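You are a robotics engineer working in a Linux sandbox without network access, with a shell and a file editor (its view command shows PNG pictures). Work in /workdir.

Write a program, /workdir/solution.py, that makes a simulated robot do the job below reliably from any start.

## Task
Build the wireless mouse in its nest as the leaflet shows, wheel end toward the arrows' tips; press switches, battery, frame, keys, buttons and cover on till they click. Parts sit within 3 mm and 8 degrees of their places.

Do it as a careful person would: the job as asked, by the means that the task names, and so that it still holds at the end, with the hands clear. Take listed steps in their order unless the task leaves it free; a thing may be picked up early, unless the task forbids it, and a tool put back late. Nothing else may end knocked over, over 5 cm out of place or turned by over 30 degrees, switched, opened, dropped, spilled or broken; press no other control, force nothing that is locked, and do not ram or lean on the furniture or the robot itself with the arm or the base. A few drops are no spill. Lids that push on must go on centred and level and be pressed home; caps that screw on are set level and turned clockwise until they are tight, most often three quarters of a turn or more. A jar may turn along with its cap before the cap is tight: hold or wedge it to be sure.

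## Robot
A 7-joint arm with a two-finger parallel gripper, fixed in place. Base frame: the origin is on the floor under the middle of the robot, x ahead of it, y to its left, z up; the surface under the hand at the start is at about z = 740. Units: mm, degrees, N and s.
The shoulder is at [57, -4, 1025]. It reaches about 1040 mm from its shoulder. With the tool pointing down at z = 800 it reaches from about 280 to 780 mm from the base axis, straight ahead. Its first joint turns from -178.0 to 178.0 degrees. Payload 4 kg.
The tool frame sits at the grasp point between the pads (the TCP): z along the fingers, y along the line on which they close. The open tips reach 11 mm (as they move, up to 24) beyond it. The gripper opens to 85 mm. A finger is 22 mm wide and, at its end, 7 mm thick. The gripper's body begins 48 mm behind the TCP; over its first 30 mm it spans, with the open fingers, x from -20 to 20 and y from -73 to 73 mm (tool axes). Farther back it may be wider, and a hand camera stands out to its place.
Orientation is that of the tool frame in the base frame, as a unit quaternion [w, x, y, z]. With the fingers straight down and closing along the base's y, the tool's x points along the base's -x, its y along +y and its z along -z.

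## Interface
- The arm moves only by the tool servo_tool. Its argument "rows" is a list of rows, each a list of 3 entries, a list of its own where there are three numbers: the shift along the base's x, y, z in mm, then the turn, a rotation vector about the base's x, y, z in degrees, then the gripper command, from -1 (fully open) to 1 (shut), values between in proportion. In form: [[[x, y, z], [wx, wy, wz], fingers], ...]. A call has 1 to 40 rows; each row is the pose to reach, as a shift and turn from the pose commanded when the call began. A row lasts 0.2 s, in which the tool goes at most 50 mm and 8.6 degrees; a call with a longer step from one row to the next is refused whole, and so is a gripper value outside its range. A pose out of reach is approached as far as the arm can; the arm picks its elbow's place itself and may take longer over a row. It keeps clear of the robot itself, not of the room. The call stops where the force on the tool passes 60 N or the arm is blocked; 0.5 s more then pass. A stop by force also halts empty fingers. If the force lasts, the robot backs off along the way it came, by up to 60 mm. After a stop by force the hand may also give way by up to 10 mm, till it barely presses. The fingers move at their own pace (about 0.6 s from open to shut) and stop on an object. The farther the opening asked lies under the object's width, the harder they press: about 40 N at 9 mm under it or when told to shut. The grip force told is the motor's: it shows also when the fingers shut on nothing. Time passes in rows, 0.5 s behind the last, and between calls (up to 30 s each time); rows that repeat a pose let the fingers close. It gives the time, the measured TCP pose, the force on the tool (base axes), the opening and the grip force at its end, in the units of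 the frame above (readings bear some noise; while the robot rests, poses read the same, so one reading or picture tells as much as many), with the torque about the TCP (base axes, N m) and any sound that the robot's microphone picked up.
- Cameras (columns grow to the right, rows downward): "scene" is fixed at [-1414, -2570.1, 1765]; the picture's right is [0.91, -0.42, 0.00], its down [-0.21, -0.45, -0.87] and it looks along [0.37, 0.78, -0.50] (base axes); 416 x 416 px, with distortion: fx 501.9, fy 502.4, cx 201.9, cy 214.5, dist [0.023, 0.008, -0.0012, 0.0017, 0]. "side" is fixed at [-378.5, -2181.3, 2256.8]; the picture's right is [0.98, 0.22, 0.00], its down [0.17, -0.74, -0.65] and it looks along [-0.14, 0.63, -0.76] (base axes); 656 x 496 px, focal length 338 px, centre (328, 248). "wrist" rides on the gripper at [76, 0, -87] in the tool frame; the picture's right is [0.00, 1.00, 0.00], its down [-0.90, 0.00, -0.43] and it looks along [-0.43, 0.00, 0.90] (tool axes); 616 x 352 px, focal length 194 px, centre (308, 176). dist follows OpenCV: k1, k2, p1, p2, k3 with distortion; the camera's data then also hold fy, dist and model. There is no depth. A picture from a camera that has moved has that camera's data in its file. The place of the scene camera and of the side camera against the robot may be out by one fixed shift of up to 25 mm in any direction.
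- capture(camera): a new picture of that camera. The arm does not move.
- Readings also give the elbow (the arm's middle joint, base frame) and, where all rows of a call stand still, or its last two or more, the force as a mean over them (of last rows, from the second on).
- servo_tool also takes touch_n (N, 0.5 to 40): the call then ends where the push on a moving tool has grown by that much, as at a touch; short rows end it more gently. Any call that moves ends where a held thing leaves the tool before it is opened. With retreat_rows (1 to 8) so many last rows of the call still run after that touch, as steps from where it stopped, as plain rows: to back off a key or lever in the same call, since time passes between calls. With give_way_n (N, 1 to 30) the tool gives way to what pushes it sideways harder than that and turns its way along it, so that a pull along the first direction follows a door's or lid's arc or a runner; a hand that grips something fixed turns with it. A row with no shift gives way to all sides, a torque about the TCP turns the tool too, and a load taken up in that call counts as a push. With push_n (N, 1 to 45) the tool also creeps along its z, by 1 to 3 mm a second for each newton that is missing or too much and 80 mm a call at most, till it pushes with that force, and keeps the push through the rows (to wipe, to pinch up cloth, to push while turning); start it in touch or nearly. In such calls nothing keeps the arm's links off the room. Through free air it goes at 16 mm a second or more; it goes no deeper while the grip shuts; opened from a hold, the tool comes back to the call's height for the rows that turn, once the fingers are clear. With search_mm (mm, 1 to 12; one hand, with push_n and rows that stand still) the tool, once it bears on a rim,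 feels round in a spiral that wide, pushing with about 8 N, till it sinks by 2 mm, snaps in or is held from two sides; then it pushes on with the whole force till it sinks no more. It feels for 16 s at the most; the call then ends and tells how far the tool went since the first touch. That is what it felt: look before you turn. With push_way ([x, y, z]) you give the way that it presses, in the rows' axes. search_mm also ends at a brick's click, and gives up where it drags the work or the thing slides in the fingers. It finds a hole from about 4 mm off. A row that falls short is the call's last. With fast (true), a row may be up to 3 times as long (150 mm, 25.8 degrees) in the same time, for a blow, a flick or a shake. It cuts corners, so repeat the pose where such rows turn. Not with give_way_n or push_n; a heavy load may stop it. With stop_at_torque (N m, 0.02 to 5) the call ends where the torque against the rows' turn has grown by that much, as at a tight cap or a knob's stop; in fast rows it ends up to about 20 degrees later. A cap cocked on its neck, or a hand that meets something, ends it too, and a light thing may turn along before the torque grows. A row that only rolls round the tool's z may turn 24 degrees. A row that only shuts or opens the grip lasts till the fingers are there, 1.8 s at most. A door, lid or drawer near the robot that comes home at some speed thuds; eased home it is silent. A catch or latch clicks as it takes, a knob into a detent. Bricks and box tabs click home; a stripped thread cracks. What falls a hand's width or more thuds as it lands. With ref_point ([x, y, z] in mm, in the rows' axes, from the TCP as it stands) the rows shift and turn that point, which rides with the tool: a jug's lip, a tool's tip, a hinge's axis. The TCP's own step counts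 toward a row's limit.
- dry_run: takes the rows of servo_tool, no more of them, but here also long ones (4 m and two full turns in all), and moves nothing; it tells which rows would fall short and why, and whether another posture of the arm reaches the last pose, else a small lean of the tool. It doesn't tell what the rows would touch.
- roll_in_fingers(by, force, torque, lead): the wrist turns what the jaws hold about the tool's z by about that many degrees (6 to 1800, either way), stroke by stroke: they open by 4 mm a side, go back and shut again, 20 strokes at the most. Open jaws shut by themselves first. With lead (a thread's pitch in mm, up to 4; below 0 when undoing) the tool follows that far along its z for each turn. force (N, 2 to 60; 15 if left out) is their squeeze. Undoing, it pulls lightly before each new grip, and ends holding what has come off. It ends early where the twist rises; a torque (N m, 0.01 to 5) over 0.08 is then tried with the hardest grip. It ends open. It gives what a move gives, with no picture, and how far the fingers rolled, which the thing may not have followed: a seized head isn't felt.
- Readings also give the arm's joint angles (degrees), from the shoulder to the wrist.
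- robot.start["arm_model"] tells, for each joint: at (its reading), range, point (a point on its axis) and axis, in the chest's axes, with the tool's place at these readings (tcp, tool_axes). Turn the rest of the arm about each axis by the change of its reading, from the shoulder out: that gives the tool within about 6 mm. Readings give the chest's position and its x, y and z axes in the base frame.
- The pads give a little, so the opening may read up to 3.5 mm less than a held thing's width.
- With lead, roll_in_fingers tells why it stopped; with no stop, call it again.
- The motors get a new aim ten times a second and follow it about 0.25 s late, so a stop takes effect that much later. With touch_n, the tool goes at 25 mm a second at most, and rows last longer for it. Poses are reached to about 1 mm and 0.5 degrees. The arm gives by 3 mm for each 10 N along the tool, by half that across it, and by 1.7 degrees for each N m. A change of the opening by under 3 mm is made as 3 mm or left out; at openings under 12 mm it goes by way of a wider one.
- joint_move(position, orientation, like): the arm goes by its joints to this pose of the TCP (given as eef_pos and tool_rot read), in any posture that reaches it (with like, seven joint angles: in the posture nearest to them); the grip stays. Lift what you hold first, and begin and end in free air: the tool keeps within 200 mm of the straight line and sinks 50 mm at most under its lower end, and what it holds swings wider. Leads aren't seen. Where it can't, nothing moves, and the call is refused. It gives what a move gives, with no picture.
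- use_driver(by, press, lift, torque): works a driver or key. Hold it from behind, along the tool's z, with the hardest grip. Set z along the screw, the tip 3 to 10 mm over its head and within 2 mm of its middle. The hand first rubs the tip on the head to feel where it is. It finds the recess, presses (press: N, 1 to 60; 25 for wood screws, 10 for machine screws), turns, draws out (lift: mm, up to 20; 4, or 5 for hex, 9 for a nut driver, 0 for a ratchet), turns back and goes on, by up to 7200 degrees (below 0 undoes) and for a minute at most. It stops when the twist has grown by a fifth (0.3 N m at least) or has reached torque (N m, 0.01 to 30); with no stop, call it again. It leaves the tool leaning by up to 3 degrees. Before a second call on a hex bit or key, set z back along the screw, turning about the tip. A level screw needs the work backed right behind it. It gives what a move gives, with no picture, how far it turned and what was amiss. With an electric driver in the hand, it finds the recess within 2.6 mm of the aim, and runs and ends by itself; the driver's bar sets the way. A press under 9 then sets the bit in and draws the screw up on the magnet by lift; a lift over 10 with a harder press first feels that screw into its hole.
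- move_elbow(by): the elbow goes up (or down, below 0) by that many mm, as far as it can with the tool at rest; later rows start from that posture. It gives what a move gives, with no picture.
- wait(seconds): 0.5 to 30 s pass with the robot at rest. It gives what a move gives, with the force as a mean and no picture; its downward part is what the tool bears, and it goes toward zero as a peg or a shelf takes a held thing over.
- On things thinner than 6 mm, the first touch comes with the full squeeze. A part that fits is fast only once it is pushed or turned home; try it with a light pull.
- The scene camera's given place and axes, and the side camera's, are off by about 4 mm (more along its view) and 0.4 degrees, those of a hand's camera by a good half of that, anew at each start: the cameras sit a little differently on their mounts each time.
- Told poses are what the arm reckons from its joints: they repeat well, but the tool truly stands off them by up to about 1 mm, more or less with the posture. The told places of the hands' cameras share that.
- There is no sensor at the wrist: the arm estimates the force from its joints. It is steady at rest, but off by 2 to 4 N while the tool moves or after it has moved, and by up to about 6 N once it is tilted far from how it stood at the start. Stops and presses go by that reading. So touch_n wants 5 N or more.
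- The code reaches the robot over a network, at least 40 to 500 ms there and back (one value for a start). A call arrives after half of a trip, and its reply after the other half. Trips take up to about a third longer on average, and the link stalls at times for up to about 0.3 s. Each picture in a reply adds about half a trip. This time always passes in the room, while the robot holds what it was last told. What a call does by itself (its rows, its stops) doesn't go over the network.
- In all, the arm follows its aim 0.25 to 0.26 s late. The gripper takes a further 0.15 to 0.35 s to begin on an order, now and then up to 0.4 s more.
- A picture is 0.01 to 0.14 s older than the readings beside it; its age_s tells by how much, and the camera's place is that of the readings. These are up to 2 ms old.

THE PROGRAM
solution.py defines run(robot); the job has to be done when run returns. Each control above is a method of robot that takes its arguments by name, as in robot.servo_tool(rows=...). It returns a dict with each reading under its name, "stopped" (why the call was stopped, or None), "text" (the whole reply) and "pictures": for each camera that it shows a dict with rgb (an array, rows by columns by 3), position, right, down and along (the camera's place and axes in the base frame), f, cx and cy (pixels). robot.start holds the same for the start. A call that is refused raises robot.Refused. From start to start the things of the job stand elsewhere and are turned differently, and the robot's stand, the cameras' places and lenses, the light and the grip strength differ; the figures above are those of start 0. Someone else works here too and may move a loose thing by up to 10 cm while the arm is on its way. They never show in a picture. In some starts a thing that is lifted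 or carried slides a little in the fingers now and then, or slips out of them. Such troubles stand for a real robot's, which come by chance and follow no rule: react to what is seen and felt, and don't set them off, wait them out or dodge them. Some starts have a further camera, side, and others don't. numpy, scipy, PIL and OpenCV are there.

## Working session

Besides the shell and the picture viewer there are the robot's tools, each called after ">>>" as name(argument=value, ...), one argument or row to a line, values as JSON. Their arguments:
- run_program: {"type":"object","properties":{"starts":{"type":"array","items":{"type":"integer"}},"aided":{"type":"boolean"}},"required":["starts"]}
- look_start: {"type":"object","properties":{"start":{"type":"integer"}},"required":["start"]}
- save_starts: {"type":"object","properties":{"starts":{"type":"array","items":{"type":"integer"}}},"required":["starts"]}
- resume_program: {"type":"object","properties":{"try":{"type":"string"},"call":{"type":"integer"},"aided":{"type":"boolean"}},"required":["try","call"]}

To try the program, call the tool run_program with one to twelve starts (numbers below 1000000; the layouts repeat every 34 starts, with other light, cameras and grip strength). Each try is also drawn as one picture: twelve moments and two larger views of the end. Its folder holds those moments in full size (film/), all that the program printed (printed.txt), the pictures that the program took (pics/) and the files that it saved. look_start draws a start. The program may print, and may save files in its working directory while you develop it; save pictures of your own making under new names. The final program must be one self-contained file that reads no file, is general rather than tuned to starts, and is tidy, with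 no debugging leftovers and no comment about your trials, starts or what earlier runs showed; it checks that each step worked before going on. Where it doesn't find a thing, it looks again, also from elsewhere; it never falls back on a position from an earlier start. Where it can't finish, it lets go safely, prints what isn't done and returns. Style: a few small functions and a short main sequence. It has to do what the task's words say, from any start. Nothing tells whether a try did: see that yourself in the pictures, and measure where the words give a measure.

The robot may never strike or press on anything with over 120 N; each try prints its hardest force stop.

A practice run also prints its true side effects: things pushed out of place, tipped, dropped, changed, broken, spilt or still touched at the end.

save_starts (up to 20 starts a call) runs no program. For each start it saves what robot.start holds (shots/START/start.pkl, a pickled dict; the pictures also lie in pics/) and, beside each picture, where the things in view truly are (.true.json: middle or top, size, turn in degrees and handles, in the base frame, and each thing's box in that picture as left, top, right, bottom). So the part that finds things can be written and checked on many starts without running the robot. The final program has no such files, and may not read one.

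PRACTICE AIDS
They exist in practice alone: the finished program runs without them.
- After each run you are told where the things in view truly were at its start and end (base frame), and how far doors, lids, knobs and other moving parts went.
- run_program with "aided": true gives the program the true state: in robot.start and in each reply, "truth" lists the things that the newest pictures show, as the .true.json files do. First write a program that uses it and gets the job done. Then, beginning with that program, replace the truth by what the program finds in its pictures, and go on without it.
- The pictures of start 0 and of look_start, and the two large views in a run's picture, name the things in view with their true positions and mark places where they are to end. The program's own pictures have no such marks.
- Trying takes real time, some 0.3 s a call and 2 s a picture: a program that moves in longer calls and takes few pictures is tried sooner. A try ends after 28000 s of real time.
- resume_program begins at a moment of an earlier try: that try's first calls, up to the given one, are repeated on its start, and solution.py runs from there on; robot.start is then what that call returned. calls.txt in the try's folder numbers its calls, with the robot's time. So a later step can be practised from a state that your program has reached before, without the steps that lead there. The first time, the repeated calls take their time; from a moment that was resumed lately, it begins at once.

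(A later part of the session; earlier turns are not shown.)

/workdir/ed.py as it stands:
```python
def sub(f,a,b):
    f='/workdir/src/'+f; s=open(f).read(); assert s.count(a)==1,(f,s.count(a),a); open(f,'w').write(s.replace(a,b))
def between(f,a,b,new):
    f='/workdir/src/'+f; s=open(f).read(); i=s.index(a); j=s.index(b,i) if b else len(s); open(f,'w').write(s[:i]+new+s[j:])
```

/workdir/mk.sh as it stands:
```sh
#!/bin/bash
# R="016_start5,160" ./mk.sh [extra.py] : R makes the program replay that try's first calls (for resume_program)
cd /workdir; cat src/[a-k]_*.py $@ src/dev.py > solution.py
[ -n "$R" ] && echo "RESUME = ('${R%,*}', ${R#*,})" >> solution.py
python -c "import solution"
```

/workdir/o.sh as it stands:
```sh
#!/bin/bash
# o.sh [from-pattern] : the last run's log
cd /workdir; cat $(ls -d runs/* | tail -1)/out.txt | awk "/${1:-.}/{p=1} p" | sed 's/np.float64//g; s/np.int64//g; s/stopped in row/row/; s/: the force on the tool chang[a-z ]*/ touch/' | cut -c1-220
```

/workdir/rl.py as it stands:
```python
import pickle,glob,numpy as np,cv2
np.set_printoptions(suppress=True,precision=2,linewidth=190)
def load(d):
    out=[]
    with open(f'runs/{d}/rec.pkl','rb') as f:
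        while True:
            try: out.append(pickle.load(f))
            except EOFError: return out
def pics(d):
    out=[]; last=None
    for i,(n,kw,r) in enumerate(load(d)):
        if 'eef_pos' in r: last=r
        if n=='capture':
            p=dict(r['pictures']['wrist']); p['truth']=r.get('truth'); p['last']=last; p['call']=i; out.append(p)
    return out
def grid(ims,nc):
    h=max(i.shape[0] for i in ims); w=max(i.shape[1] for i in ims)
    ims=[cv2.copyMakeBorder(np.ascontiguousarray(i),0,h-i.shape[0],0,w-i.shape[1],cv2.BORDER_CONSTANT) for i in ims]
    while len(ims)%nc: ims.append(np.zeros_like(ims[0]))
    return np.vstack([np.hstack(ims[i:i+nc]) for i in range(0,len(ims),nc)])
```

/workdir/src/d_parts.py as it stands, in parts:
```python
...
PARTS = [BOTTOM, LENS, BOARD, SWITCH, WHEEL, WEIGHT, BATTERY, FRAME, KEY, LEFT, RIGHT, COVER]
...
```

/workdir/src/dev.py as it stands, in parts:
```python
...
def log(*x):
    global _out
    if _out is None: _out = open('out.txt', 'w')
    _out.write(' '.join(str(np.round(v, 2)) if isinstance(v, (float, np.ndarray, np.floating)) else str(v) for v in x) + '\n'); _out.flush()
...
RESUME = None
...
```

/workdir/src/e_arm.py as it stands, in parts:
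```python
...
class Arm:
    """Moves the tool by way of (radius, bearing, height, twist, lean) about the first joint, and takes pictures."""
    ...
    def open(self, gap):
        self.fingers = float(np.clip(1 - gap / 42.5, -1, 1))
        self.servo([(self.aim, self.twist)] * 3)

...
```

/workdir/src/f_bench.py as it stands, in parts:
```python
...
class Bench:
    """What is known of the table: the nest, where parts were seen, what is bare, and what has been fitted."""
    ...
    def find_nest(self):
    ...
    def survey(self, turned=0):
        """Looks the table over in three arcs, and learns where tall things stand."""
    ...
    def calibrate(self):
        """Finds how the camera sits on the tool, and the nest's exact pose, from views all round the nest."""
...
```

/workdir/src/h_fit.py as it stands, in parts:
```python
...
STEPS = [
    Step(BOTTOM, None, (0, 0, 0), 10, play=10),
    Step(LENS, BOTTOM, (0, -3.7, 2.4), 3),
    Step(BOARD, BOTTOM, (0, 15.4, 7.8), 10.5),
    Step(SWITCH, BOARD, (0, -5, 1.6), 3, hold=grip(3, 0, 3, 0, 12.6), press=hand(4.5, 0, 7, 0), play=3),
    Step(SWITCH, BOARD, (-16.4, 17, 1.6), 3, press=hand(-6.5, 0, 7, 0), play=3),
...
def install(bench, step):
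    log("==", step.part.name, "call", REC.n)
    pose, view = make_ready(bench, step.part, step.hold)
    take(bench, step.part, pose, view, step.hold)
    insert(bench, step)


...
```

>>> resume_program(
  try="019_start5",
  call=198,
  aided=true,
)

```text
start 5: the program ran to its end; ended at 346 s after 0 calls; force stops 0; side effects: mouse switch1 is still touched; picture: runs/020_start5/film.png
truly, at the start (base frame, mm): mouse bottom middle [400.0, -112.0, 749.0], turned 117.0 degrees; mouse board middle [467.0, 130.0, 757.0], turned -83.0 degrees; scroll wheel middle [603.0, 294.0, 758.0], turned -25.0 degrees; brass weight middle [530.0, 111.0, 747.0], turned -101.0 degrees; brass weight middle [614.0, -159.0, 747.0], turned 99.0 degrees; brass weight middle [538.0, -251.0, 747.0], turned -130.0 degrees; micro switch middle [404.0, 232.0, 743.0], turned -62.0 degrees; micro switch middle [505.0, -81.0, 743.0], turned 71.0 degrees; battery pack middle [524.0, -303.0, 746.0], turned 108.0 degrees; mouse frame middle [628.0, -74.0, 748.0], turned -91.0 degrees; speed key middle [393.0, 9.0, 743.0], turned -106.0 degrees; speed key middle [528.0, -176.0, 743.0], turned -104.0 degrees; left mouse button middle [434.0, -349.0, 748.0], turned 81.0 degrees; right mouse button middle [634.0, -264.0, 748.0], turned -146.0 degrees; palm cover middle [294.0, -221.0, 748.0], turned -48.0 degrees; trackball board middle [544.0, -385.0, 757.0], turned -90.0 degrees
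truly, at the end (base frame, mm): mouse bottom middle [534.0, 30.0, 759.0], turned -90.0 degrees; scroll wheel middle [603.0, 294.0, 758.0], turned -25.0 degrees; micro switch middle [362.0, 275.0, 743.0], turned 128.0 degrees; micro switch middle [404.0, 232.0, 765.0], turned -32.0 degrees; mouse frame middle [628.0, -74.0, 748.0], turned -91.0 degrees; left mouse button middle [434.0, -349.0, 748.0], turned 81.0 degrees; right mouse button middle [634.0, -264.0, 748.0], turned -146.0 degrees; board rest middle [459.0, 129.0, 746.0], turned -83.0 degrees; wheel stand middle [604.0, 294.0, 750.0], turned -115.0 degrees
 pose, view = make_ready(bench, step.part, step.hold)
                 ~~~~~~~~~~^^^^^^^^^^^^^^^^^^^^^^^^^^^^^
  File "solution.py", line 902, in make_ready
    near, fresh = apply(set_down(bench, best[1]), part.middle), True
                        ~~~~~~~~^^^^^^^^^^^^^^^^
  File "solution.py", line 871, in set_down
    bench.travel(raised(tool, 30))
    ~~~~~~~~~~~~^^^^^^^^^^^^^^^^^^
  File "solution.py", line 675, in travel
    return arm.go(*poses)
           ~~~~~~^^^^^^^^
  File "solution.py", line 495, in go
    raise Trouble("the arm fell short")
<run_path>.Trouble: the arm fell short
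```

```bash
cd /workdir; ./o.sh "####" | grep -v "hover\|servo \[8\]\|options"
```

```text
(no output)
```

```bash
cd /workdir; python - <<'E'
from ed import *
between('dev.py','RESUME = None','_NM=','''RESUME = None
class Rec:
    def __init__(s, r):
        s._r = r; s.start = r.start; s.Refused = r.Refused; s.n = 0; s.f = open('rec.pkl', 'wb'); s.truth = r.start.get('truth')
        _pk.dump(('start', {}, s.start), s.f)
    def __getattr__(s, name):
        def call(**kw):
            out = getattr(s._r, name)(**kw); s.n += 1
            if out.get('truth') is not None: s.truth = out['truth']
            _pk.dump((name, kw, out), s.f); s.f.flush()
            return out
        return call
def checkpoint(bench, k):
    a = {n: v for n, v in vars(bench.arm).items() if n != 'robot'}
    b = {n: v for n, v in vars(bench).items() if n not in ('arm', 'elbow_room')}
    b['fitted'] = [[e[0].name, *e[1:]] for e in bench.fitted]
    _pk.dump((k, a, b), open('ck_%d.pkl' % REC.n, 'wb'))
def resumed():
    k, a, b = _pk.load(open('/workdir/runs/%s/ck_%d.pkl' % RESUME, 'rb'))
    REC.n = RESUME[1]
    for _ in range(REC.n): _pk.dump(('skip', {}, {}), REC.f)
    arm = Arm.__new__(Arm); vars(arm).update(a); arm.robot = REC
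    bench = Bench(arm); vars(bench).update(b)
    bench.fitted = [[next(p for p in PARTS if p.name == e[0]), *e[1:]] for e in bench.fitted]
    log('####'); build(bench, k)
_run = run
def run(robot):
    global REC
    REC = Rec(robot)
    try: resumed() if RESUME else _run(REC)
    except Exception: log(_tb.format_exc()); print(_tb.format_exc()[-150:])
''')
between('h_fit.py','def run(',None,'''def build(bench, first=0):
    for k, step in enumerate(STEPS):
        if k >= first:
            checkpoint(bench, k)
            install(bench, step)


def run(robot):
    bench = Bench(Arm(robot))
    bench.find_nest()
    bench.survey()
    bench.calibrate()
    build(bench)
''')
E
./mk.sh
```

```text
(no output)
```

>>> run_program(
  starts=[5],
  aided=true,
)

```text
start 5: the program ran to its end; ended at 751 s after 437 calls; force stops 0; side effects: none; picture: runs/021_start5/film.png
truly, at the start (base frame, mm): mouse bottom middle [400.0, -112.0, 749.0], turned 117.0 degrees; mouse board middle [467.0, 130.0, 757.0], turned -83.0 degrees; scroll wheel middle [603.0, 294.0, 758.0], turned -25.0 degrees; brass weight middle [530.0, 111.0, 747.0], turned -101.0 degrees; brass weight middle [614.0, -159.0, 747.0], turned 99.0 degrees; brass weight middle [538.0, -251.0, 747.0], turned -130.0 degrees; micro switch middle [404.0, 232.0, 743.0], turned -62.0 degrees; micro switch middle [505.0, -81.0, 743.0], turned 71.0 degrees; battery pack middle [524.0, -303.0, 746.0], turned 108.0 degrees; mouse frame middle [628.0, -74.0, 748.0], turned -91.0 degrees; speed key middle [393.0, 9.0, 743.0], turned -106.0 degrees; speed key middle [528.0, -176.0, 743.0], turned -104.0 degrees; left mouse button middle [434.0, -349.0, 748.0], turned 81.0 degrees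; right mouse button middle [634.0, -264.0, 748.0], turned -146.0 degrees; palm cover middle [294.0, -221.0, 748.0], turned -48.0 degrees; trackball board middle [544.0, -385.0, 757.0], turned -90.0 degrees
truly, at the end (base frame, mm): mouse bottom middle [535.0, 30.0, 759.0], turned -90.0 degrees; scroll wheel middle [568.0, 30.0, 766.0], turned 1.0 degrees; mouse frame middle [535.0, 30.0, 766.0], turned -91.0 degrees; speed key middle [571.0, -184.0, 748.0], turned -178.0 degrees; left mouse button middle [434.0, -349.0, 748.0], turned 81.0 degrees; right mouse button middle [634.0, -264.0, 748.0], turned -146.0 degrees; palm cover middle [294.0, -221.0, 748.0], turned -48.0 degrees; board rest middle [544.0, -385.0, 746.0], turned -90.0 degrees; red ball middle [649.0, -385.0, 765.0], turned -90.0 degrees; mouse leaflet middle [819.0, -5.0, 873.0], turned -95.0 degrees; board rest middle [459.0, 129.0, 746.0], turned -83.0 degrees; roller holder middle [569.0, -490.0, 748.0], turned -90.0 degrees; stock pack middle [945.0, -292.0, 815.0], turned -91.0 degrees; stock pack middle [944.0, -298.0, 765.0], turned -90.0 degrees; trackball base middle [571.0, -610.0, 748.0], turned -90.0 degrees
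poses)
           ~~~~~~^^^^^^^^
  File "solution.py", line 495, in go
    raise Trouble("the arm fell short")
<run_path>.Trouble: the arm fell short
```

```bash
cd /workdir; ./o.sh "== switch" | grep -v "hover\|servo \[8\]\|options"
```

```text
== switch call 101
  examine switch [14.23  9.15  2.04  0.85  0.56] {'switch': 0.85} [503.01 -83.96 743.41] 58.67 T[-0.2  0.   0.4] y-12 t90 z[740.0, 746.0]
  white [-0.11  0.  ]
  white [-0.11 -0.02]
  white [ 0.67 -0.02]
  best [(24.9), (68), (0)]
  grip 12.8 12.6 [-0.06  0.3   0.48] 25.7 [-1.4, -0.3, -0.8]
  held [-0.8  -0.02  0.  ] [-0.   -0.01  0.03] 0.87 12.8 z 764.8 T[-0.5 -0.9 -1.2] y-92 t90 z[763.0, 769.0]
  spot [ 572.   -168.    740.46] 25 68
  held [0.05 0.04 0.  ] [ 0.01 -0.01 -0.08] 0.84 12.8 z 771.34 T[ 0.4 -0.8  0.6] y180 t22 z[770.0, 779.0]
    servo [5] [-0.04 -0.03  2.66] row 11: the force on the tool chan [0.5, 3.5, -1.2] 12.8 
  examine switch [14.25  8.18  1.87  0.85  0.58] {'switch': 0.74} [ 568.86 -167.41  740.46] 6.74 T[-1.1 -0.4 -0. ] y180 t0 z[740.0, 747.0]
  white [1.11 0.  ]
  grip 12.8 12.6 [-0.41  0.03 -0.36] 25.3 [-1.5, 0.1, -2.1]
  held [-0.43  0.07  0.  ] [-0.    0.02  0.44] 0.69 12.8 z 762.46 T[-1.2 -0.2 -1. ] y179 t0 z[763.0, 770.0]
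  held [1.04 0.12 0.  ] [ 0.01 -0.    0.11] 0.75 12.8 z 777.03 T[-0.4 -1.   0.5] y180 t0 z[776.0, 784.0]
  base board [ 0.54 -0.09 -0.  ] 0.12 0.85 in nest [-0.29 15.67  7.8 ] 0.35
    servo [6] [ 0.68 -0.22  6.  ] row 8 touch[-0.2, 0.3, -0.8] 12.8 
  DEPTH [0.12 0.74 2.01]
  SEAT [-0.76 -0.33  0.  ] -0.44 0.88 T[ 0.1 -0.4 -0.6] y180 t0 z[761.0, 768.0]
    servo [6] [ 0.4  -0.23  6.81] row 11: the force on the tool chan [-0.7, 1.1, 0.7] 0.0 
  TOP [ 0.4  -0.23  0.81]
    servo [32] [ 0.3  0.4 28.5] row 20: the force on the tool chan [-1.6, 1.0, 3.3] 0.0 [('heard', 'snap')]
  TOP pushed [ 0.7   0.17 -0.69]
  SEAT [ 0.33 -0.59 -0.  ] 0.29 0.84 T[-0.2 -0.5  0.4] y-180 t0 z[760.0, 767.0]
== switch call 146
  examine switch [14.45  9.32  2.16  0.85  0.6 ] {'switch': 0.83} [405.85 228.82 743.41] -223.3 T[-0.7 -0.8  0.4] y-161 t90 z[740.0, 746.0]
  white [0.   0.03]
  white [ 0.   -0.01]
  white [ 0.47 -0.01]
  best [(26.1), (68), (0)]
  grip 12.8 12.6 [-0.22  0.01 -0.04] 25.5 [-1.8, 0.9, -2.4]
  held [-0.83 -0.01  0.  ] [-0.01 -0.    0.2 ] 0.84 12.8 z 765.12 T[ 0.5 -1.1 -0.9] y-90 t90 z[763.0, 769.0]
  spot [540.   248.   740.46] -25 68
  held [-0.05  0.01  0.  ] [ 0.  -0.   0.1] 0.81 12.8 z 771.76 T[ 1.1 -0.1 -1. ] y-180 t22 z[771.0, 780.0]
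    servo [5] [0.12 0.17 1.67]  [2.1, 3.5, 1.8] 12.8 
  examine switch [14.57  8.56  1.92  0.86  0.65] {'switch': 0.72} [538.32 247.76 740.46] 2.55 T[ 0.3 -0.2 -0. ] y-179 t0 z[740.0, 747.0]
  white [1.18 0.  ]
  grip 12.8 12.6 [ 0.04 -0.24 -0.27] 26.1 [-0.5, 0.9, -0.4]
  held [-0.21  0.2   0.  ] [0.01 0.01 0.48] 0.88 12.8 z 762.82 T[-0.4 -0.7 -0.7] y180 t0 z[763.0, 770.0]
  held [ 0.03 -0.06 -0.  ] [-0.01  0.01 -0.09] 0.67 12.8 z 776.89 T[-0.1  0.3 -0.6] y-180 t0 z[777.0, 784.0]
  base board [-0.06 -0.4   0.  ] -0.21 0.78 in nest [-0.35 15.27  7.8 ] 0.14
    servo [6] [ 0.53 -0.    4.61] row 9 touch[0.5, 0.5, 0.4] 12.8 
  DEPTH [-0.07  0.54  0.61]
  SEAT [0.16 0.18 0.  ] 0.38 0.81 T[ 0.2  0.1 -0.6] y-180 t0 z[761.0, 768.0]
    servo [6] [0.75 0.35 7.01] row 12: the force on the tool chan [-1.4, 1.0, 0.7] 0.0 
  TOP [0.75 0.35 1.01]
    servo [32] [ 0.5  0.2 28.7] row 21: the force on the tool chan [-0.7, 1.4, 3.2] 0.0 [('heard', 'snap')]
  TOP pushed [ 1.25  0.55 -0.29]
  SEAT [0.42 0.58 0.  ] -0.49 0.84 T[-0.4 -0.2  0.4] y179 t0 z[760.0, 767.0]
== switch call 196
  examine switch [14.52  9.43  2.16  0.85  0.59] {'switch': 0.83} [360.34 277.54 743.41] -53.39 T[ 0.4 -0.3  0.4] y179 t90 z[740.0, 746.0]
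  white [ 0.42 -0.02]
  best [(25.8), (68), (0)]
  grip 12.8 12.6 [ 0.28  0.27 -0.04] 25.8 [-0.6, 0.1, -1.9]
  held [-1.07 -0.09 -0.  ] [-0.01  0.02 -0.16] 0.76 12.8 z 765.37 T[-0.6  0.4 -0.6] y-17 t90 z[763.0, 769.0]
  spot [540.   248.   740.46] -25 68
  held [0.06 0.1  0.  ] [0.01 0.01 0.08] 0.74 12.8 z 771.49 T[ 0.9  0.2 -1.3] y-180 t22 z[771.0, 780.0]
    servo [5] [ 0.21 -0.52  1.61]  [1.1, 5.2, 2.1] 12.8 
  examine switch [14.62  8.36  1.94  0.86  0.62] {'switch': 0.91} [537.88 246.72 740.46] 2.2 T[-0.1 -0.3 -0. ] y-180 t0 z[740.0, 747.0]
  white [1.24 0.  ]
  grip 12.8 12.6 [ 0.37  0.06 -0.08] 25.7 [-0.6, 0.4, 1.1]
  held [ 0.19 -0.18  0.  ] [-0.02  0.01  0.06] 0.85 12.8 z 762.65 T[ 0.2 -0.5  0.1] y-179 t0 z[762.0, 769.0]
  held [ 0.01 -0.07  0.  ] [-0.01  0.02 -0.04] 0.85 12.8 z 776.87 T[ 0.3 -0.8  0.4] y-179 t0 z[776.0, 784.0]
  base board [0.71 0.21 0.  ] -0.15 0.79 in nest [ 0.37 15.49  7.8 ] -0.01
    servo [6] [ 0.25 -0.16  5.02] row 8 touch[-0.3, 2.2, 0.4] 12.8 
  DEPTH [0.17 0.32 1.02]
  SEAT [-0.41  0.99  0.  ] -0.26 0.88 T[-0.9  0.1 -0.6] y179 t0 z[761.0, 768.0]
    servo [6] [ 0.52 -0.09  6.41] row 12: the force on the tool chan [0.7, 1.6, 1.7] 0.0 
  TOP [ 0.52 -0.09  0.41]
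    servo [32] [-0.3  0.2 28.7] row 20: the force on the tool chan [-0.7, -0.1, 2.6] 0.0 [('heard', 'snap')]
  TOP pushed [ 0.22  0.11 -0.89]
  SEAT [0.13 0.96 0.  ] 0.02 0.81 T[-0.9 -0.4  0.4] y180 t0 z[760.0, 767.0]
== wheel call 236
  examine wheel [43.96 43.84  0.83  0.87  1.44] {'wheel': 0.68} [603.36 293.22 759.06] 65.51 T[ 0.4 -0.8  1.1] y91 t90 z[743.0, 773.0]
  grip 7.0 6.8 [-0.01 -0.1  -0.25] 26.0 [-0.4, 0.8, 0.5]
  held [ 0.25 -0.08 -0.  ] [-0.03  0.    0.27] 0.74 7.0 z 780.99 T[ 0.6 -0.3  1. ] y-91 t90 z[765.0, 796.0]
  held [ 0.31 -0.12  0.  ] [-0.01 -0.   -1.  ] 0.7 7.0 z 794.33 T[-0.3  0.2  1.3] y-92 t90 z[778.0, 809.0]
  base bottom [-0.16  0.29 -0.  ] 0.34 0.61 in nest [-0.28  0.98  0.  ] 0.03
    servo [6] [0.27 0.35 3.82] row 21: the force on the tool chan [-2.0, 1.8, 0.2] 7.0 
  DEPTH [-0.39  0.38 -0.17]
  SEAT [ 0.36 -0.88 -0.  ] -1.49 0.74 T[-0.9 -0.6  1. ] y-91 t90 z[751.0, 781.0]
== weight call 254
  examine weight [10.54 10.17  1.03  0.36  1.23] {'weight': 0.68, 'key': 0.59} [529.39 111.41 740.46] 59.95 T[-0.6  0.4  0.4] y161 t0 z[740.0, 754.0]
  grip 9.6 9.8 [-0.24 -0.14 -0.17] 25.6 [0.5, 0.9, 0.2]
  held [0.05 0.02 0.  ] [ 0.    0.03 -0.02] 0.54 9.6 z 762.28 T[-0.7 -0.4  0.2] y101 t0 z[762.0, 776.0]
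  held [-0.04 -0.02  0.  ] [-0.    0.03 -0.03] 0.62 9.6 z 771.74 T[-0.9 -0.2 -0.4] y102 t0 z[772.0, 786.0]
  base bottom [ 0.71  0.22 -0.  ] -0.17 0.65 in nest [0.43 1.2  0.  ] -0.13
    servo [6] [-0.19  0.1   3.51] row 12: the force on the tool chan [-1.1, 1.0, -0.2] 9.6 
  DEPTH [-0.11 -0.16 -0.49]
  SEAT [ 1.   -0.26  0.  ] -0.28 0.74 T[-0.4 -1.5  0.8] y100 t0 z[752.0, 766.0]
== weight call 276
  examine weight [10.44 10.22  1.    0.35  1.09] {'weight': 0.59} [ 614.12 -158.91  740.46] 36.28 T[0.1 0.1 0.4] y-63 t0 z[740.0, 754.0]
  grip 9.6 9.8 [ 0.1   0.12 -0.02] 25.7 [1.6, 2.0, -1.3]
  held [-0.23 -0.14  0.  ] [-0.02  0.03  0.06] 0.65 9.6 z 762.36 T[-1.1 -0.7  0.3] y-123 t0 z[762.0, 776.0]
  held [-0.21  0.02 -0.  ] [0.01 0.03 0.01] 0.64 9.6 z 771.74 T[-0.3 -0.4 -0.4] y-123 t0 z[772.0, 786.0]
  base bottom [-0.02 -0.03  0.  ] 0.06 0.64 in nest [0.41 1.16 0.  ] -0.07
    servo [6] [ 0.06 -0.17  3.56] row 11: the force on the tool chan [-1.4, -0.4, 0.0] 9.6 
  DEPTH [ 0.25  0.02 -0.45]
  SEAT [ 1.45 -0.04  0.  ] -0.28 0.69 T[-0.3 -1.   0.8] y-124 t0 z[752.0, 766.0]
== weight call 298
  examine weight [10.05 10.03  1.    0.35  1.05] {'weight': 0.51} [ 536.98 -251.96  740.46] 30.14 T[-1.  -1.   0.4] y160 t0 z[740.0, 754.0]
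  grip 9.9 9.8 [0.31 0.43 0.05] 26.0 [-0.5, 1.6, 0.3]
  held [-0.36  0.03  0.  ] [-0.01  0.02  0.05] 0.67 9.9 z 762.29 T[-0.1 -0.4  0.2] y100 t1 z[762.0, 776.0]
  held [0.06 0.07 0.  ] [ 0.02  0.01 -0.02] 0.6 9.9 z 771.31 T[-0.7  0.1  0.2] y100 t0 z[771.0, 785.0]
  base bottom [-0.    0.01  0.  ] 0.54 0.59 in nest [0.41 1.18 0.  ] 0.47
    servo [6] [-0.46 -0.49  3.59] row 10: the force on the tool chan [-1.3, 0.9, -0.9] 9.9 
  DEPTH [ 0.5  -0.45 -0.41]
  SEAT [ 0.67 -0.11  0.  ] -0.17 0.73 T[-0.3 -1.6  0.8] y99 t0 z[752.0, 766.0]
== battery call 318
  examine battery [38.32 15.35  0.54  1.49  0.83] {'battery': 0.79} [ 523.67 -303.33  740.46] -71.76 T[-0.3 -0.3  0.7] y-180 t0 z[740.0, 753.0]
  grip 35.8 35.2 [-0.45  0.5  -0.01] 25.8 [1.0, 1.9, 0.7]
  held [ 0.26 -0.04  0.01] [-0.01  0.04  0.37] 0.78 35.8 z 762.6 T[-0.2  0.1  0.9] y180 t0 z[762.0, 775.0]
  held [0.04 0.06 0.  ] [ 0.01  0.05 -0.05] 0.77 35.8 z 779.49 T[ 0.1 -0.1  0.7] y179 t0 z[779.0, 792.0]
  base bottom [-0.3   0.31 -0.  ] -0.25 0.58 in nest [0.1  1.48 0.  ] 0.22
    servo [6] [-0.5  -0.26  5.41] row 17: the force on the tool chan [-0.7, -0.5, 0.2] 35.8 
  DEPTH [ 0.33 -0.45  1.41]
  SEAT [0.32 0.05 0.  ] -0.38 0.71 T[-0.2  0.2 -0.9] y180 t0 z[754.0, 767.0]
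    servo [6] [0.6  0.16 7.11] row 11: the force on the tool chan [-0.8, 0.1, -0.2] 0.0 
  TOP [0.6  0.16 1.11]
    servo [32] [-0.6  1.  28.6] row 18: the force on the tool chan [-0.2, 0.5, 2.1] 0.0 [('heard', 'snap')]
  TOP pushed [ 0.    1.16 -0.29]
  SEAT [ 0.09 -1.02  0.  ] -0.43 0.7 T[-0.3 -0.5  0.1] y180 t0 z[753.0, 766.0]
== frame call 343
  examine frame [106.42  59.64   0.78   0.97   0.97] {'frame': 0.75} [599.75 -61.93 740.46] -89.53 T[-0.6  0.1  0.2] y-1 t0 z[740.0, 755.0]
    servo [] [1.52 3.84 6.81]  [-1.7, 6.8, 10.5] 57.9 
  grip 57.9 57.6 [-1.57  3.96  6.73] 25.4 [-1.7, 6.8, 10.5]
  held [0.43 0.17 0.05] [0.02 0.58 0.95] 0.5 57.9 z 754.95 T[-1.8 -0.5  0.6] y0 t1 z[754.0, 771.0]
  held [-0.21  0.2   0.07] [-0.16  0.31  0.77] 0.58 57.9 z 794.13 T[-2.8 -0.6 -0.2] y-0 t1 z[793.0, 811.0]
  base bottom [-0.12 -0.45  0.  ] 0.13 0.76 in nest [-0.01  1.03  0.  ] 0.36
    servo [6] [-0.04 -0.29  8.48] row 26: the force on the tool chan [0.1, 1.2, 0.1] 55.7 
  DEPTH [ 0.07 -0.11  4.47]
  SEAT [-0.21 -0.28  0.  ] -1.07 0.6 T[ 0.1 -0.1 -1.8] y-0 t0 z[759.0, 775.0]
    servo [6] [0.15 0.16 7.91] row 10: the force on the tool chan [-1.1, 1.1, 0.0] 0.0 
  TOP [0.15 0.16 1.91]
    servo [32] [ 0.  -0.  28.6] row 19: the force on the tool chan [-0.9, 1.6, 3.3] 0.0 [('heard', 'snap')]
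  TOP pushed [0.15 0.16 0.51]
  SEAT [-0.27 -1.07  0.  ] -1.24 0.76 T[-1.7 -0.1 -0.8] y-0 t0 z[758.0, 774.0]
== key call 368
  examine key [17.05 10.95  1.41  0.48  0.98] {'key': 0.74} [392.11  16.64 743.81] -88.67 T[-0.7  0.1  0.8] y17 t90 z[740.0, 747.0]
  white [ 0.   -0.02]
  white [ 0.53 -0.02]
  best [(25.6), (68), (0)]
  grip 9.3 8.6 [ 0.01  0.2  -0.4 ] 25.7 [-0.8, 0.8, -2.8]
  held [ 0.07  0.07 -0.  ] [ 0.01 -0.02  1.21] 0.79 9.3 z 766.2 T[-0.6 -1.  -0.8] y86 t90 z[763.0, 770.0]
  spot [ 572.   -184.    740.46] 25 68
  held [-0.8   0.02 -0.  ] [0.01 0.01 0.05] 0.86 9.3 z 770.22 T[-0.3 -0.2  0.7] y177 t10 z[769.0, 785.0]
    servo [5] [-0.24  0.17  4.18] row 9 touch[1.5, 4.5, -2.0] 9.3 
  examine key [11.45 10.06  1.3   0.55  0.94] {'key': 0.79} [ 569.36 -184.    740.46] 7.25 T[-0.6  0.   0. ] y-180 t0 z[740.0, 755.0]
  white [0.9 0. ]
  grip 7.0 6.7 [-0.25  0.18 -0.18] 25.9 [-1.0, -0.9, -0.5]
  held [0.04 0.27 0.  ] [ 0.06 -0.02  0.36] 0.79 7.0 z 762.72 T[-0.7 -0.2  0.3] y-1 t0 z[762.0, 778.0]
  held [ 0.1 -0.   0. ] [ 0.03 -0.02 -0.44] 0.81 7.0 z 786.92 T[-0.1 -0.1  0.5] y-1 t0 z[786.0, 802.0]
  base frame [0.17 0.12 0.  ] 0.05 0.71 in nest [-0.11  0.08  7.  ] -0.84
    servo [6] [ 0.01 -0.1   6.06] row 8 touch[0.0, 0.2, -2.1] 7.0 [('heard', 'snap')]
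  DEPTH [ 0.12 -0.07  2.04]
  SEAT [ 0.04 -0.1   0.  ] 0.82 0.97 T[-1.  -0.6 -1.4] y1 t0 z[770.0, 786.0]
    servo [6] [0.4  0.13 7.31] row 11: the force on the tool chan [0.9, -0.8, 0.2] 0.0 
  TOP [0.4  0.13 1.31]
    servo [32] [ 0.5 -0.  29.9] row 19: the force on the tool chan [0.1, 0.0, 1.9] 0.0 
  TOP pushed [0.9  0.13 1.21]
  SEAT [-0.09 -0.14 -0.  ] 0.29 0.79 T[-1.  -0.4 -1.4] y0 t0 z[770.0, 786.0]
== key call 413
  examine key [17.13 11.01  1.41  0.48  1.  ] {'key': 0.75} [ 530.65 -169.47  743.81] -111.51 T[-0.1 -0.5  0.8] y-8 t90 z[740.0, 747.0]
  white [ 0.01 -0.04]
  white [ 0.68 -0.04]
  best [(25.7), (68), (0)]
  grip 9.3 8.6 [ 0.24 -0.08  0.35] 26.1 [0.6, -0.7, -1.0]
  held [-0.85  0.04 -0.  ] [ 0.   -0.01  1.03] 0.77 9.3 z 764.93 T[-0.4  0.1 -0. ] y-101 t89 z[761.0, 769.0]
  spot [ 572.   -184.    740.46] 25 68
  held [-0.5   0.03  0.  ] [0.01 0.02 0.15] 0.71 9.3 z 770.47 T[-0.1 -0.3 -0.1] y-177 t10 z[770.0, 787.0]
    servo [5] [0.38 0.16 2.56]  [1.2, 4.0, 3.3] 9.3 
  examine key [11.12 10.15  1.29  0.55  0.95] {'key': 0.82} [ 569.92 -184.25  740.46] -0.26 T[-1.1 -0.3  0. ] y178 t0 z[740.0, 755.0]
  white [0.82 0.  ]
    servo [] [-15.44   4.85  12.88]  [-0.9, 1.3, -0.9] 17.9 [('out of reach, approached as far as the arm can', 'row 9 (row 9: joint 7 at its end (1 is at the shoulder); short by 6.0 mm and 8.0 degrees)')]
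Traceback (most recent call last):
  File "solution.py", line 1039, in run
    try: resumed() if RESUME else _run(REC)
                                  ~~~~^^^^^
  File "solution.py", line 999, in run
    build(bench)
    ~~~~~^^^^^^^
  File "solution.py", line 991, in build
    install(bench, step)
    ~~~~~~~^^^^^^^^^^^^^
  File "solution.py", line 983, in install
    take(bench, step.part, pose, view, step.hold)
    ~~~~^^^^^^^^^^^^^^^^^^^^^^^^^^^^^^^^^^^^^^^^^
  File "solution.py", line 769, in take
    bench.travel(raised(askew(pose, hold, skew), 26))
    ~~~~~~~~~~~~^^^^^^^^^^^^^^^^^^^^^^^^^^^^^^^^^^^^^
  File "solution.py", line 675, in travel
    return arm.go(*poses)
           ~~~~~~^^^^^^^^
  File "solution.py", line 495, in go
    raise Trouble("the arm fell short")
<run_path>.Trouble: the arm fell short
```

```bash
cd /workdir; ./o.sh "== frame" | head -7; python - <<'E'
from rl import *
L=load('021_start5')
last=None
for i,(n,kw,r) in enumerate(L):
    if 'joint angles' in r:
        j=np.array(r['joint angles'])
        if last is None or np.abs(j-last)[[2,4]].max()>20 or i>430: print(i,j,r['elbow'],r['eef_pos'],r["joints allow a turn about the tool's z of"] if "joints allow a turn about the tool's z of" in r else ''); last=j
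E
```

```text
== frame call 343
  examine frame [106.42  59.64   0.78   0.97   0.97] {'frame': 0.75} [599.75 -61.93 740.46] -89.53 T[-0.6  0.1  0.2] y-1 t0 z[740.0, 755.0]
  options [[18.2, 0.0]]
  hover [-0.04 -0.02 -0.  ] 0.08 0.73 both [-0.17  0.02 -0.35] 0.04 0.75
    servo [8] [-0.08  0.94  3.51]  [-1.8, 2.3, 6.2] 70.7 
    servo [] [1.52 3.84 6.81]  [-1.7, 6.8, 10.5] 57.9 
  grip 57.9 57.6 [-1.57  3.96  6.73] 25.4 [-1.7, 6.8, 10.5]
0 [ -15.8   26.4   24.4   84.5  -11.2   71.5 -138.4] [241.0, -57.0, 1400.2] [467.8, -250.0, 990.0] 
1 [-1.5 17.3 -1.9 86.9  0.8 75.7 -0.6] [185.1, -8.9, 1427.2] [489.8, 0.1, 1040.2] 
2 [-30.9   6.1  19.2 121.4  -4.1  41.1   4.9] [97.0, -29.1, 1443.2] [302.0, -266.7, 950.4] [260.0, -170.0]
6 [  8.5   6.7 -12.9 120.7   2.8  40.9  -3.1] [108.1, 1.8, 1443.1] [397.8, 124.7, 950.0] [180.0, -260.0]
18 [-39.1  21.7  10.6  99.8  -5.6  46.9   4.9] [177.9, -103.0, 1414.9] [395.6, -356.8, 950.1] [230.0, -230.0]
28 [ 35.6  28.5 -13.9  92.9  11.   37.9  -8.6] [225.1, 110.9, 1395.1] [468.4, 411.7, 950.1] [220.0, -220.0]
30 [ 22.3  40.7  20.7  98.9 -19.6  43.9 -82.4] [317.1, 99.9, 1342.0] [533.8, 76.6, 805.2] [130.0, -330.0]
33 [ -0.2  34.5  -5.1 103.4   4.5  42.   -7.4] [298.0, -6.0, 1372.1] [508.6, 26.5, 830.1] [230.0, -240.0]
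37 [-21.6  43.6 -29.7  98.5  28.7  45.7  68. ] [324.9, -111.8, 1332.0] [533.4, -23.7, 804.3] [320.0, -130.0]
39 [-25.9  50.4 -50.2  91.6  43.4  59.4 132.5] [346.1, -147.0, 1296.9] [558.0, 22.4, 830.3] [360.0, -60.0]
43 [-24.   30.7 -15.2 120.   14.9  31.1  31. ] [251.9, -92.0, 1388.1] [416.0, -79.1, 809.8] [290.0, -200.0]
47 [  5.9  35.2  32.9 123.  -36.8  31.5 -96.4] [305.0, 18.9, 1366.8] [403.9, -109.5, 787.4] [110.0, -360.0]
53 [  2.1  36.4   1.  101.8  -0.8  41.8 -15. ] [309.9, 3.9, 1362.8] [518.9, 12.7, 819.7] [210.0, -250.0]
66 [ 27.5  41.5 -21.5 101.5  21.8  41.2  19.3] [308.1, 123.1, 1342.1] [405.5, 307.6, 796.9] [270.0, -190.0]
72 [ 19.7  37.   14.5 100.1 -12.6  44.3 -59.3] [301.9, 80.1, 1359.8] [522.2, 83.8, 825.0] [160.0, -300.0]
82 [ 13.1  29.1  -7.5 120.3   7.2  30.9  -6.9] [259.9, 40.9, 1393.1] [403.6, 116.9, 814.0] [240.0, -240.0]
85 [ 34.5  35.7  21.3 109.5 -20.1  38.6 -84.1] [267.1, 135.0, 1365.0] [459.6, 145.8, 808.0] [130.0, -340.0]
102 [-10.1  31.8   0.4 114.   -0.3  34.3   0.3] [277.0, -43.9, 1381.9] [452.1, -70.8, 813.1] [240.0, -240.0]
104 [  9.4  41.5  30.1 105.2 -30.1  41.5 -83.7] [339.0, 40.1, 1338.0] [504.6, -81.4, 790.5] [120.0, -340.0]
106 [-15.4  37.2  -7.5 103.7   7.3  39.4  24.7] [303.1, -73.1, 1361.1] [504.8, -80.7, 809.3] [260.0, -200.0]
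116 [-86.6  90.3 -57.9 130.5  16.3 -38.5  79.1] [75.8, -421.0, 1028.1] [555.2, -169.8, 792.2] [320.0, -200.0]
122 [  1.9  42.2  32.   97.6 -28.3  48.4  24.4] [345.1, 2.8, 1333.8] [521.3, -151.4, 813.9] [230.0, -230.0]
151 [ 33.5  33.5  -0.4 111.4   0.4  35.   59.3] [256.1, 123.9, 1375.9] [402.9, 231.3, 809.3] [300.0, -180.0]
161 [ 10.2  67.4 -45.4 140.2 -30.1 -95.5  30.2] [442.1, 60.9, 1191.0] [511.1, 248.0, 824.4] [250.0, -310.0]
168 [  -7.2   59.5  -65.    94.4 -121.8  -66.7  134. ] [416.1, -54.0, 1243.1] [493.0, 224.2, 812.9] [350.0, -50.0]
177 [ -18.7   50.5  -41.4   91.1 -140.8  -53.6   54.2] [363.0, -110.0, 1295.9] [566.3, 46.1, 803.7] [250.0, -140.0]
197 [  -1.6   52.5  -71.   120.7 -117.4  -58.1  118. ] [390.2, -19.1, 1285.9] [321.0, 239.0, 813.2] [350.0, -70.0]
200 [   9.7   45.9  -47.3  112.  -131.6  -44.4   41.4] [356.0, 42.8, 1320.9] [366.7, 267.5, 791.0] [250.0, -150.0]
206 [ 41.4  65.3 -14.5 131.2 -46.7 -88.2  -2.4] [350.0, 248.2, 1202.1] [523.2, 246.7, 792.1] [200.0, -330.0]
212 [ 51.7  44.7  40.2  97.2 -35.6  51.7  30.5] [251.0, 230.1, 1321.0] [493.0, 223.3, 812.7] [230.0, -230.0]
221 [ 36.4  57.5  64.1  94.4 -56.4  65.8 -47.1] [353.2, 204.9, 1245.9] [565.9, 13.7, 803.8] [130.0, -310.0]
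237 [ 48.1  51.8  38.   79.6 -33.9  59.9  24.2] [288.1, 243.1, 1282.0] [558.7, 266.7, 813.0] [220.0, -210.0]
264 [ 44.3  51.9  64.5 108.1 -56.   59.1 -45. ] [305.9, 227.1, 1279.8] [497.1, 40.9, 804.6] [140.0, -330.0]
322 [-14.   51.5  35.5  82.6 -32.9  56.6  76. ] [380.1, -87.0, 1284.1] [523.8, -303.3, 798.0] [270.0, -160.0]
371 [ 43.   38.8  60.8 128.  -51.9  43.8 -20.7] [262.1, 176.0, 1349.1] [390.9, 4.4, 809.8] [180.0, -320.0]
381 [-57.4  65.3 -14.4 131.3  46.  -67.8  22.1] [261.0, -324.8, 1202.0] [551.3, -185.7, 793.0] [320.0, -200.0]
387 [-24.7  40.5  -7.2  95.2   6.2  44.9  -4.8] [305.0, -119.0, 1345.1] [521.4, -166.0, 813.3] [230.0, -220.0]
414 [-27.7  27.5 -26.6 129.6  26.5  28.1  41.5] [227.1, -95.1, 1399.1] [365.9, -39.3, 813.4] [320.0, -180.0]
416 [-24.   36.3  -4.3 104.2   3.8  39.8  -3.3] [285.1, -106.0, 1363.9] [478.0, -159.1, 812.8] [230.0, -230.0]
418 [ -8.9  43.9  19.4  95.3 -19.7  44.1 -74. ] [349.0, -51.0, 1326.9] [527.5, -176.5, 790.4] [130.0, -310.0]
427 [-20.2  57.8  27.4 137.9  40.  -87.5 -10.8] [393.2, -129.0, 1247.0] [549.7, -185.9, 824.8] [320.0, -230.0]
431 [-26.4  72.   24.3 129.8  44.3 -98.4  -3.8] [417.0, -183.0, 1151.9] [551.2, -185.6, 763.7] [320.0, -200.0]
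432 [-26.4  72.1  24.3 129.8  44.3 -98.4  -3.7] [416.9, -184.2, 1152.1] [551.2, -185.6, 763.8] [320.0, -200.0]
433 [-26.   67.2  25.5 132.1  45.8 -96.3  -4.7] [407.0, -175.9, 1184.8] [551.1, -185.8, 791.1] [320.0, -200.0]
434 [  14.1   52.6   59.    96.7  129.5  -61.4 -138.1] [389.1, 73.9, 1276.0] [522.2, -166.3, 812.3] [50.0, -350.0]
436 [  14.1   52.5   59.    96.7  129.5  -61.3 -138.1] [389.1, 73.9, 1276.0] [522.3, -166.2, 812.3] [50.0, -350.0]
437 [  18.2   86.   104.6   89.7   94.3 -104.5 -175.6] [462.9, 119.1, 1048.0] [554.5, -173.9, 811.7] [0.0, -350.0]
```

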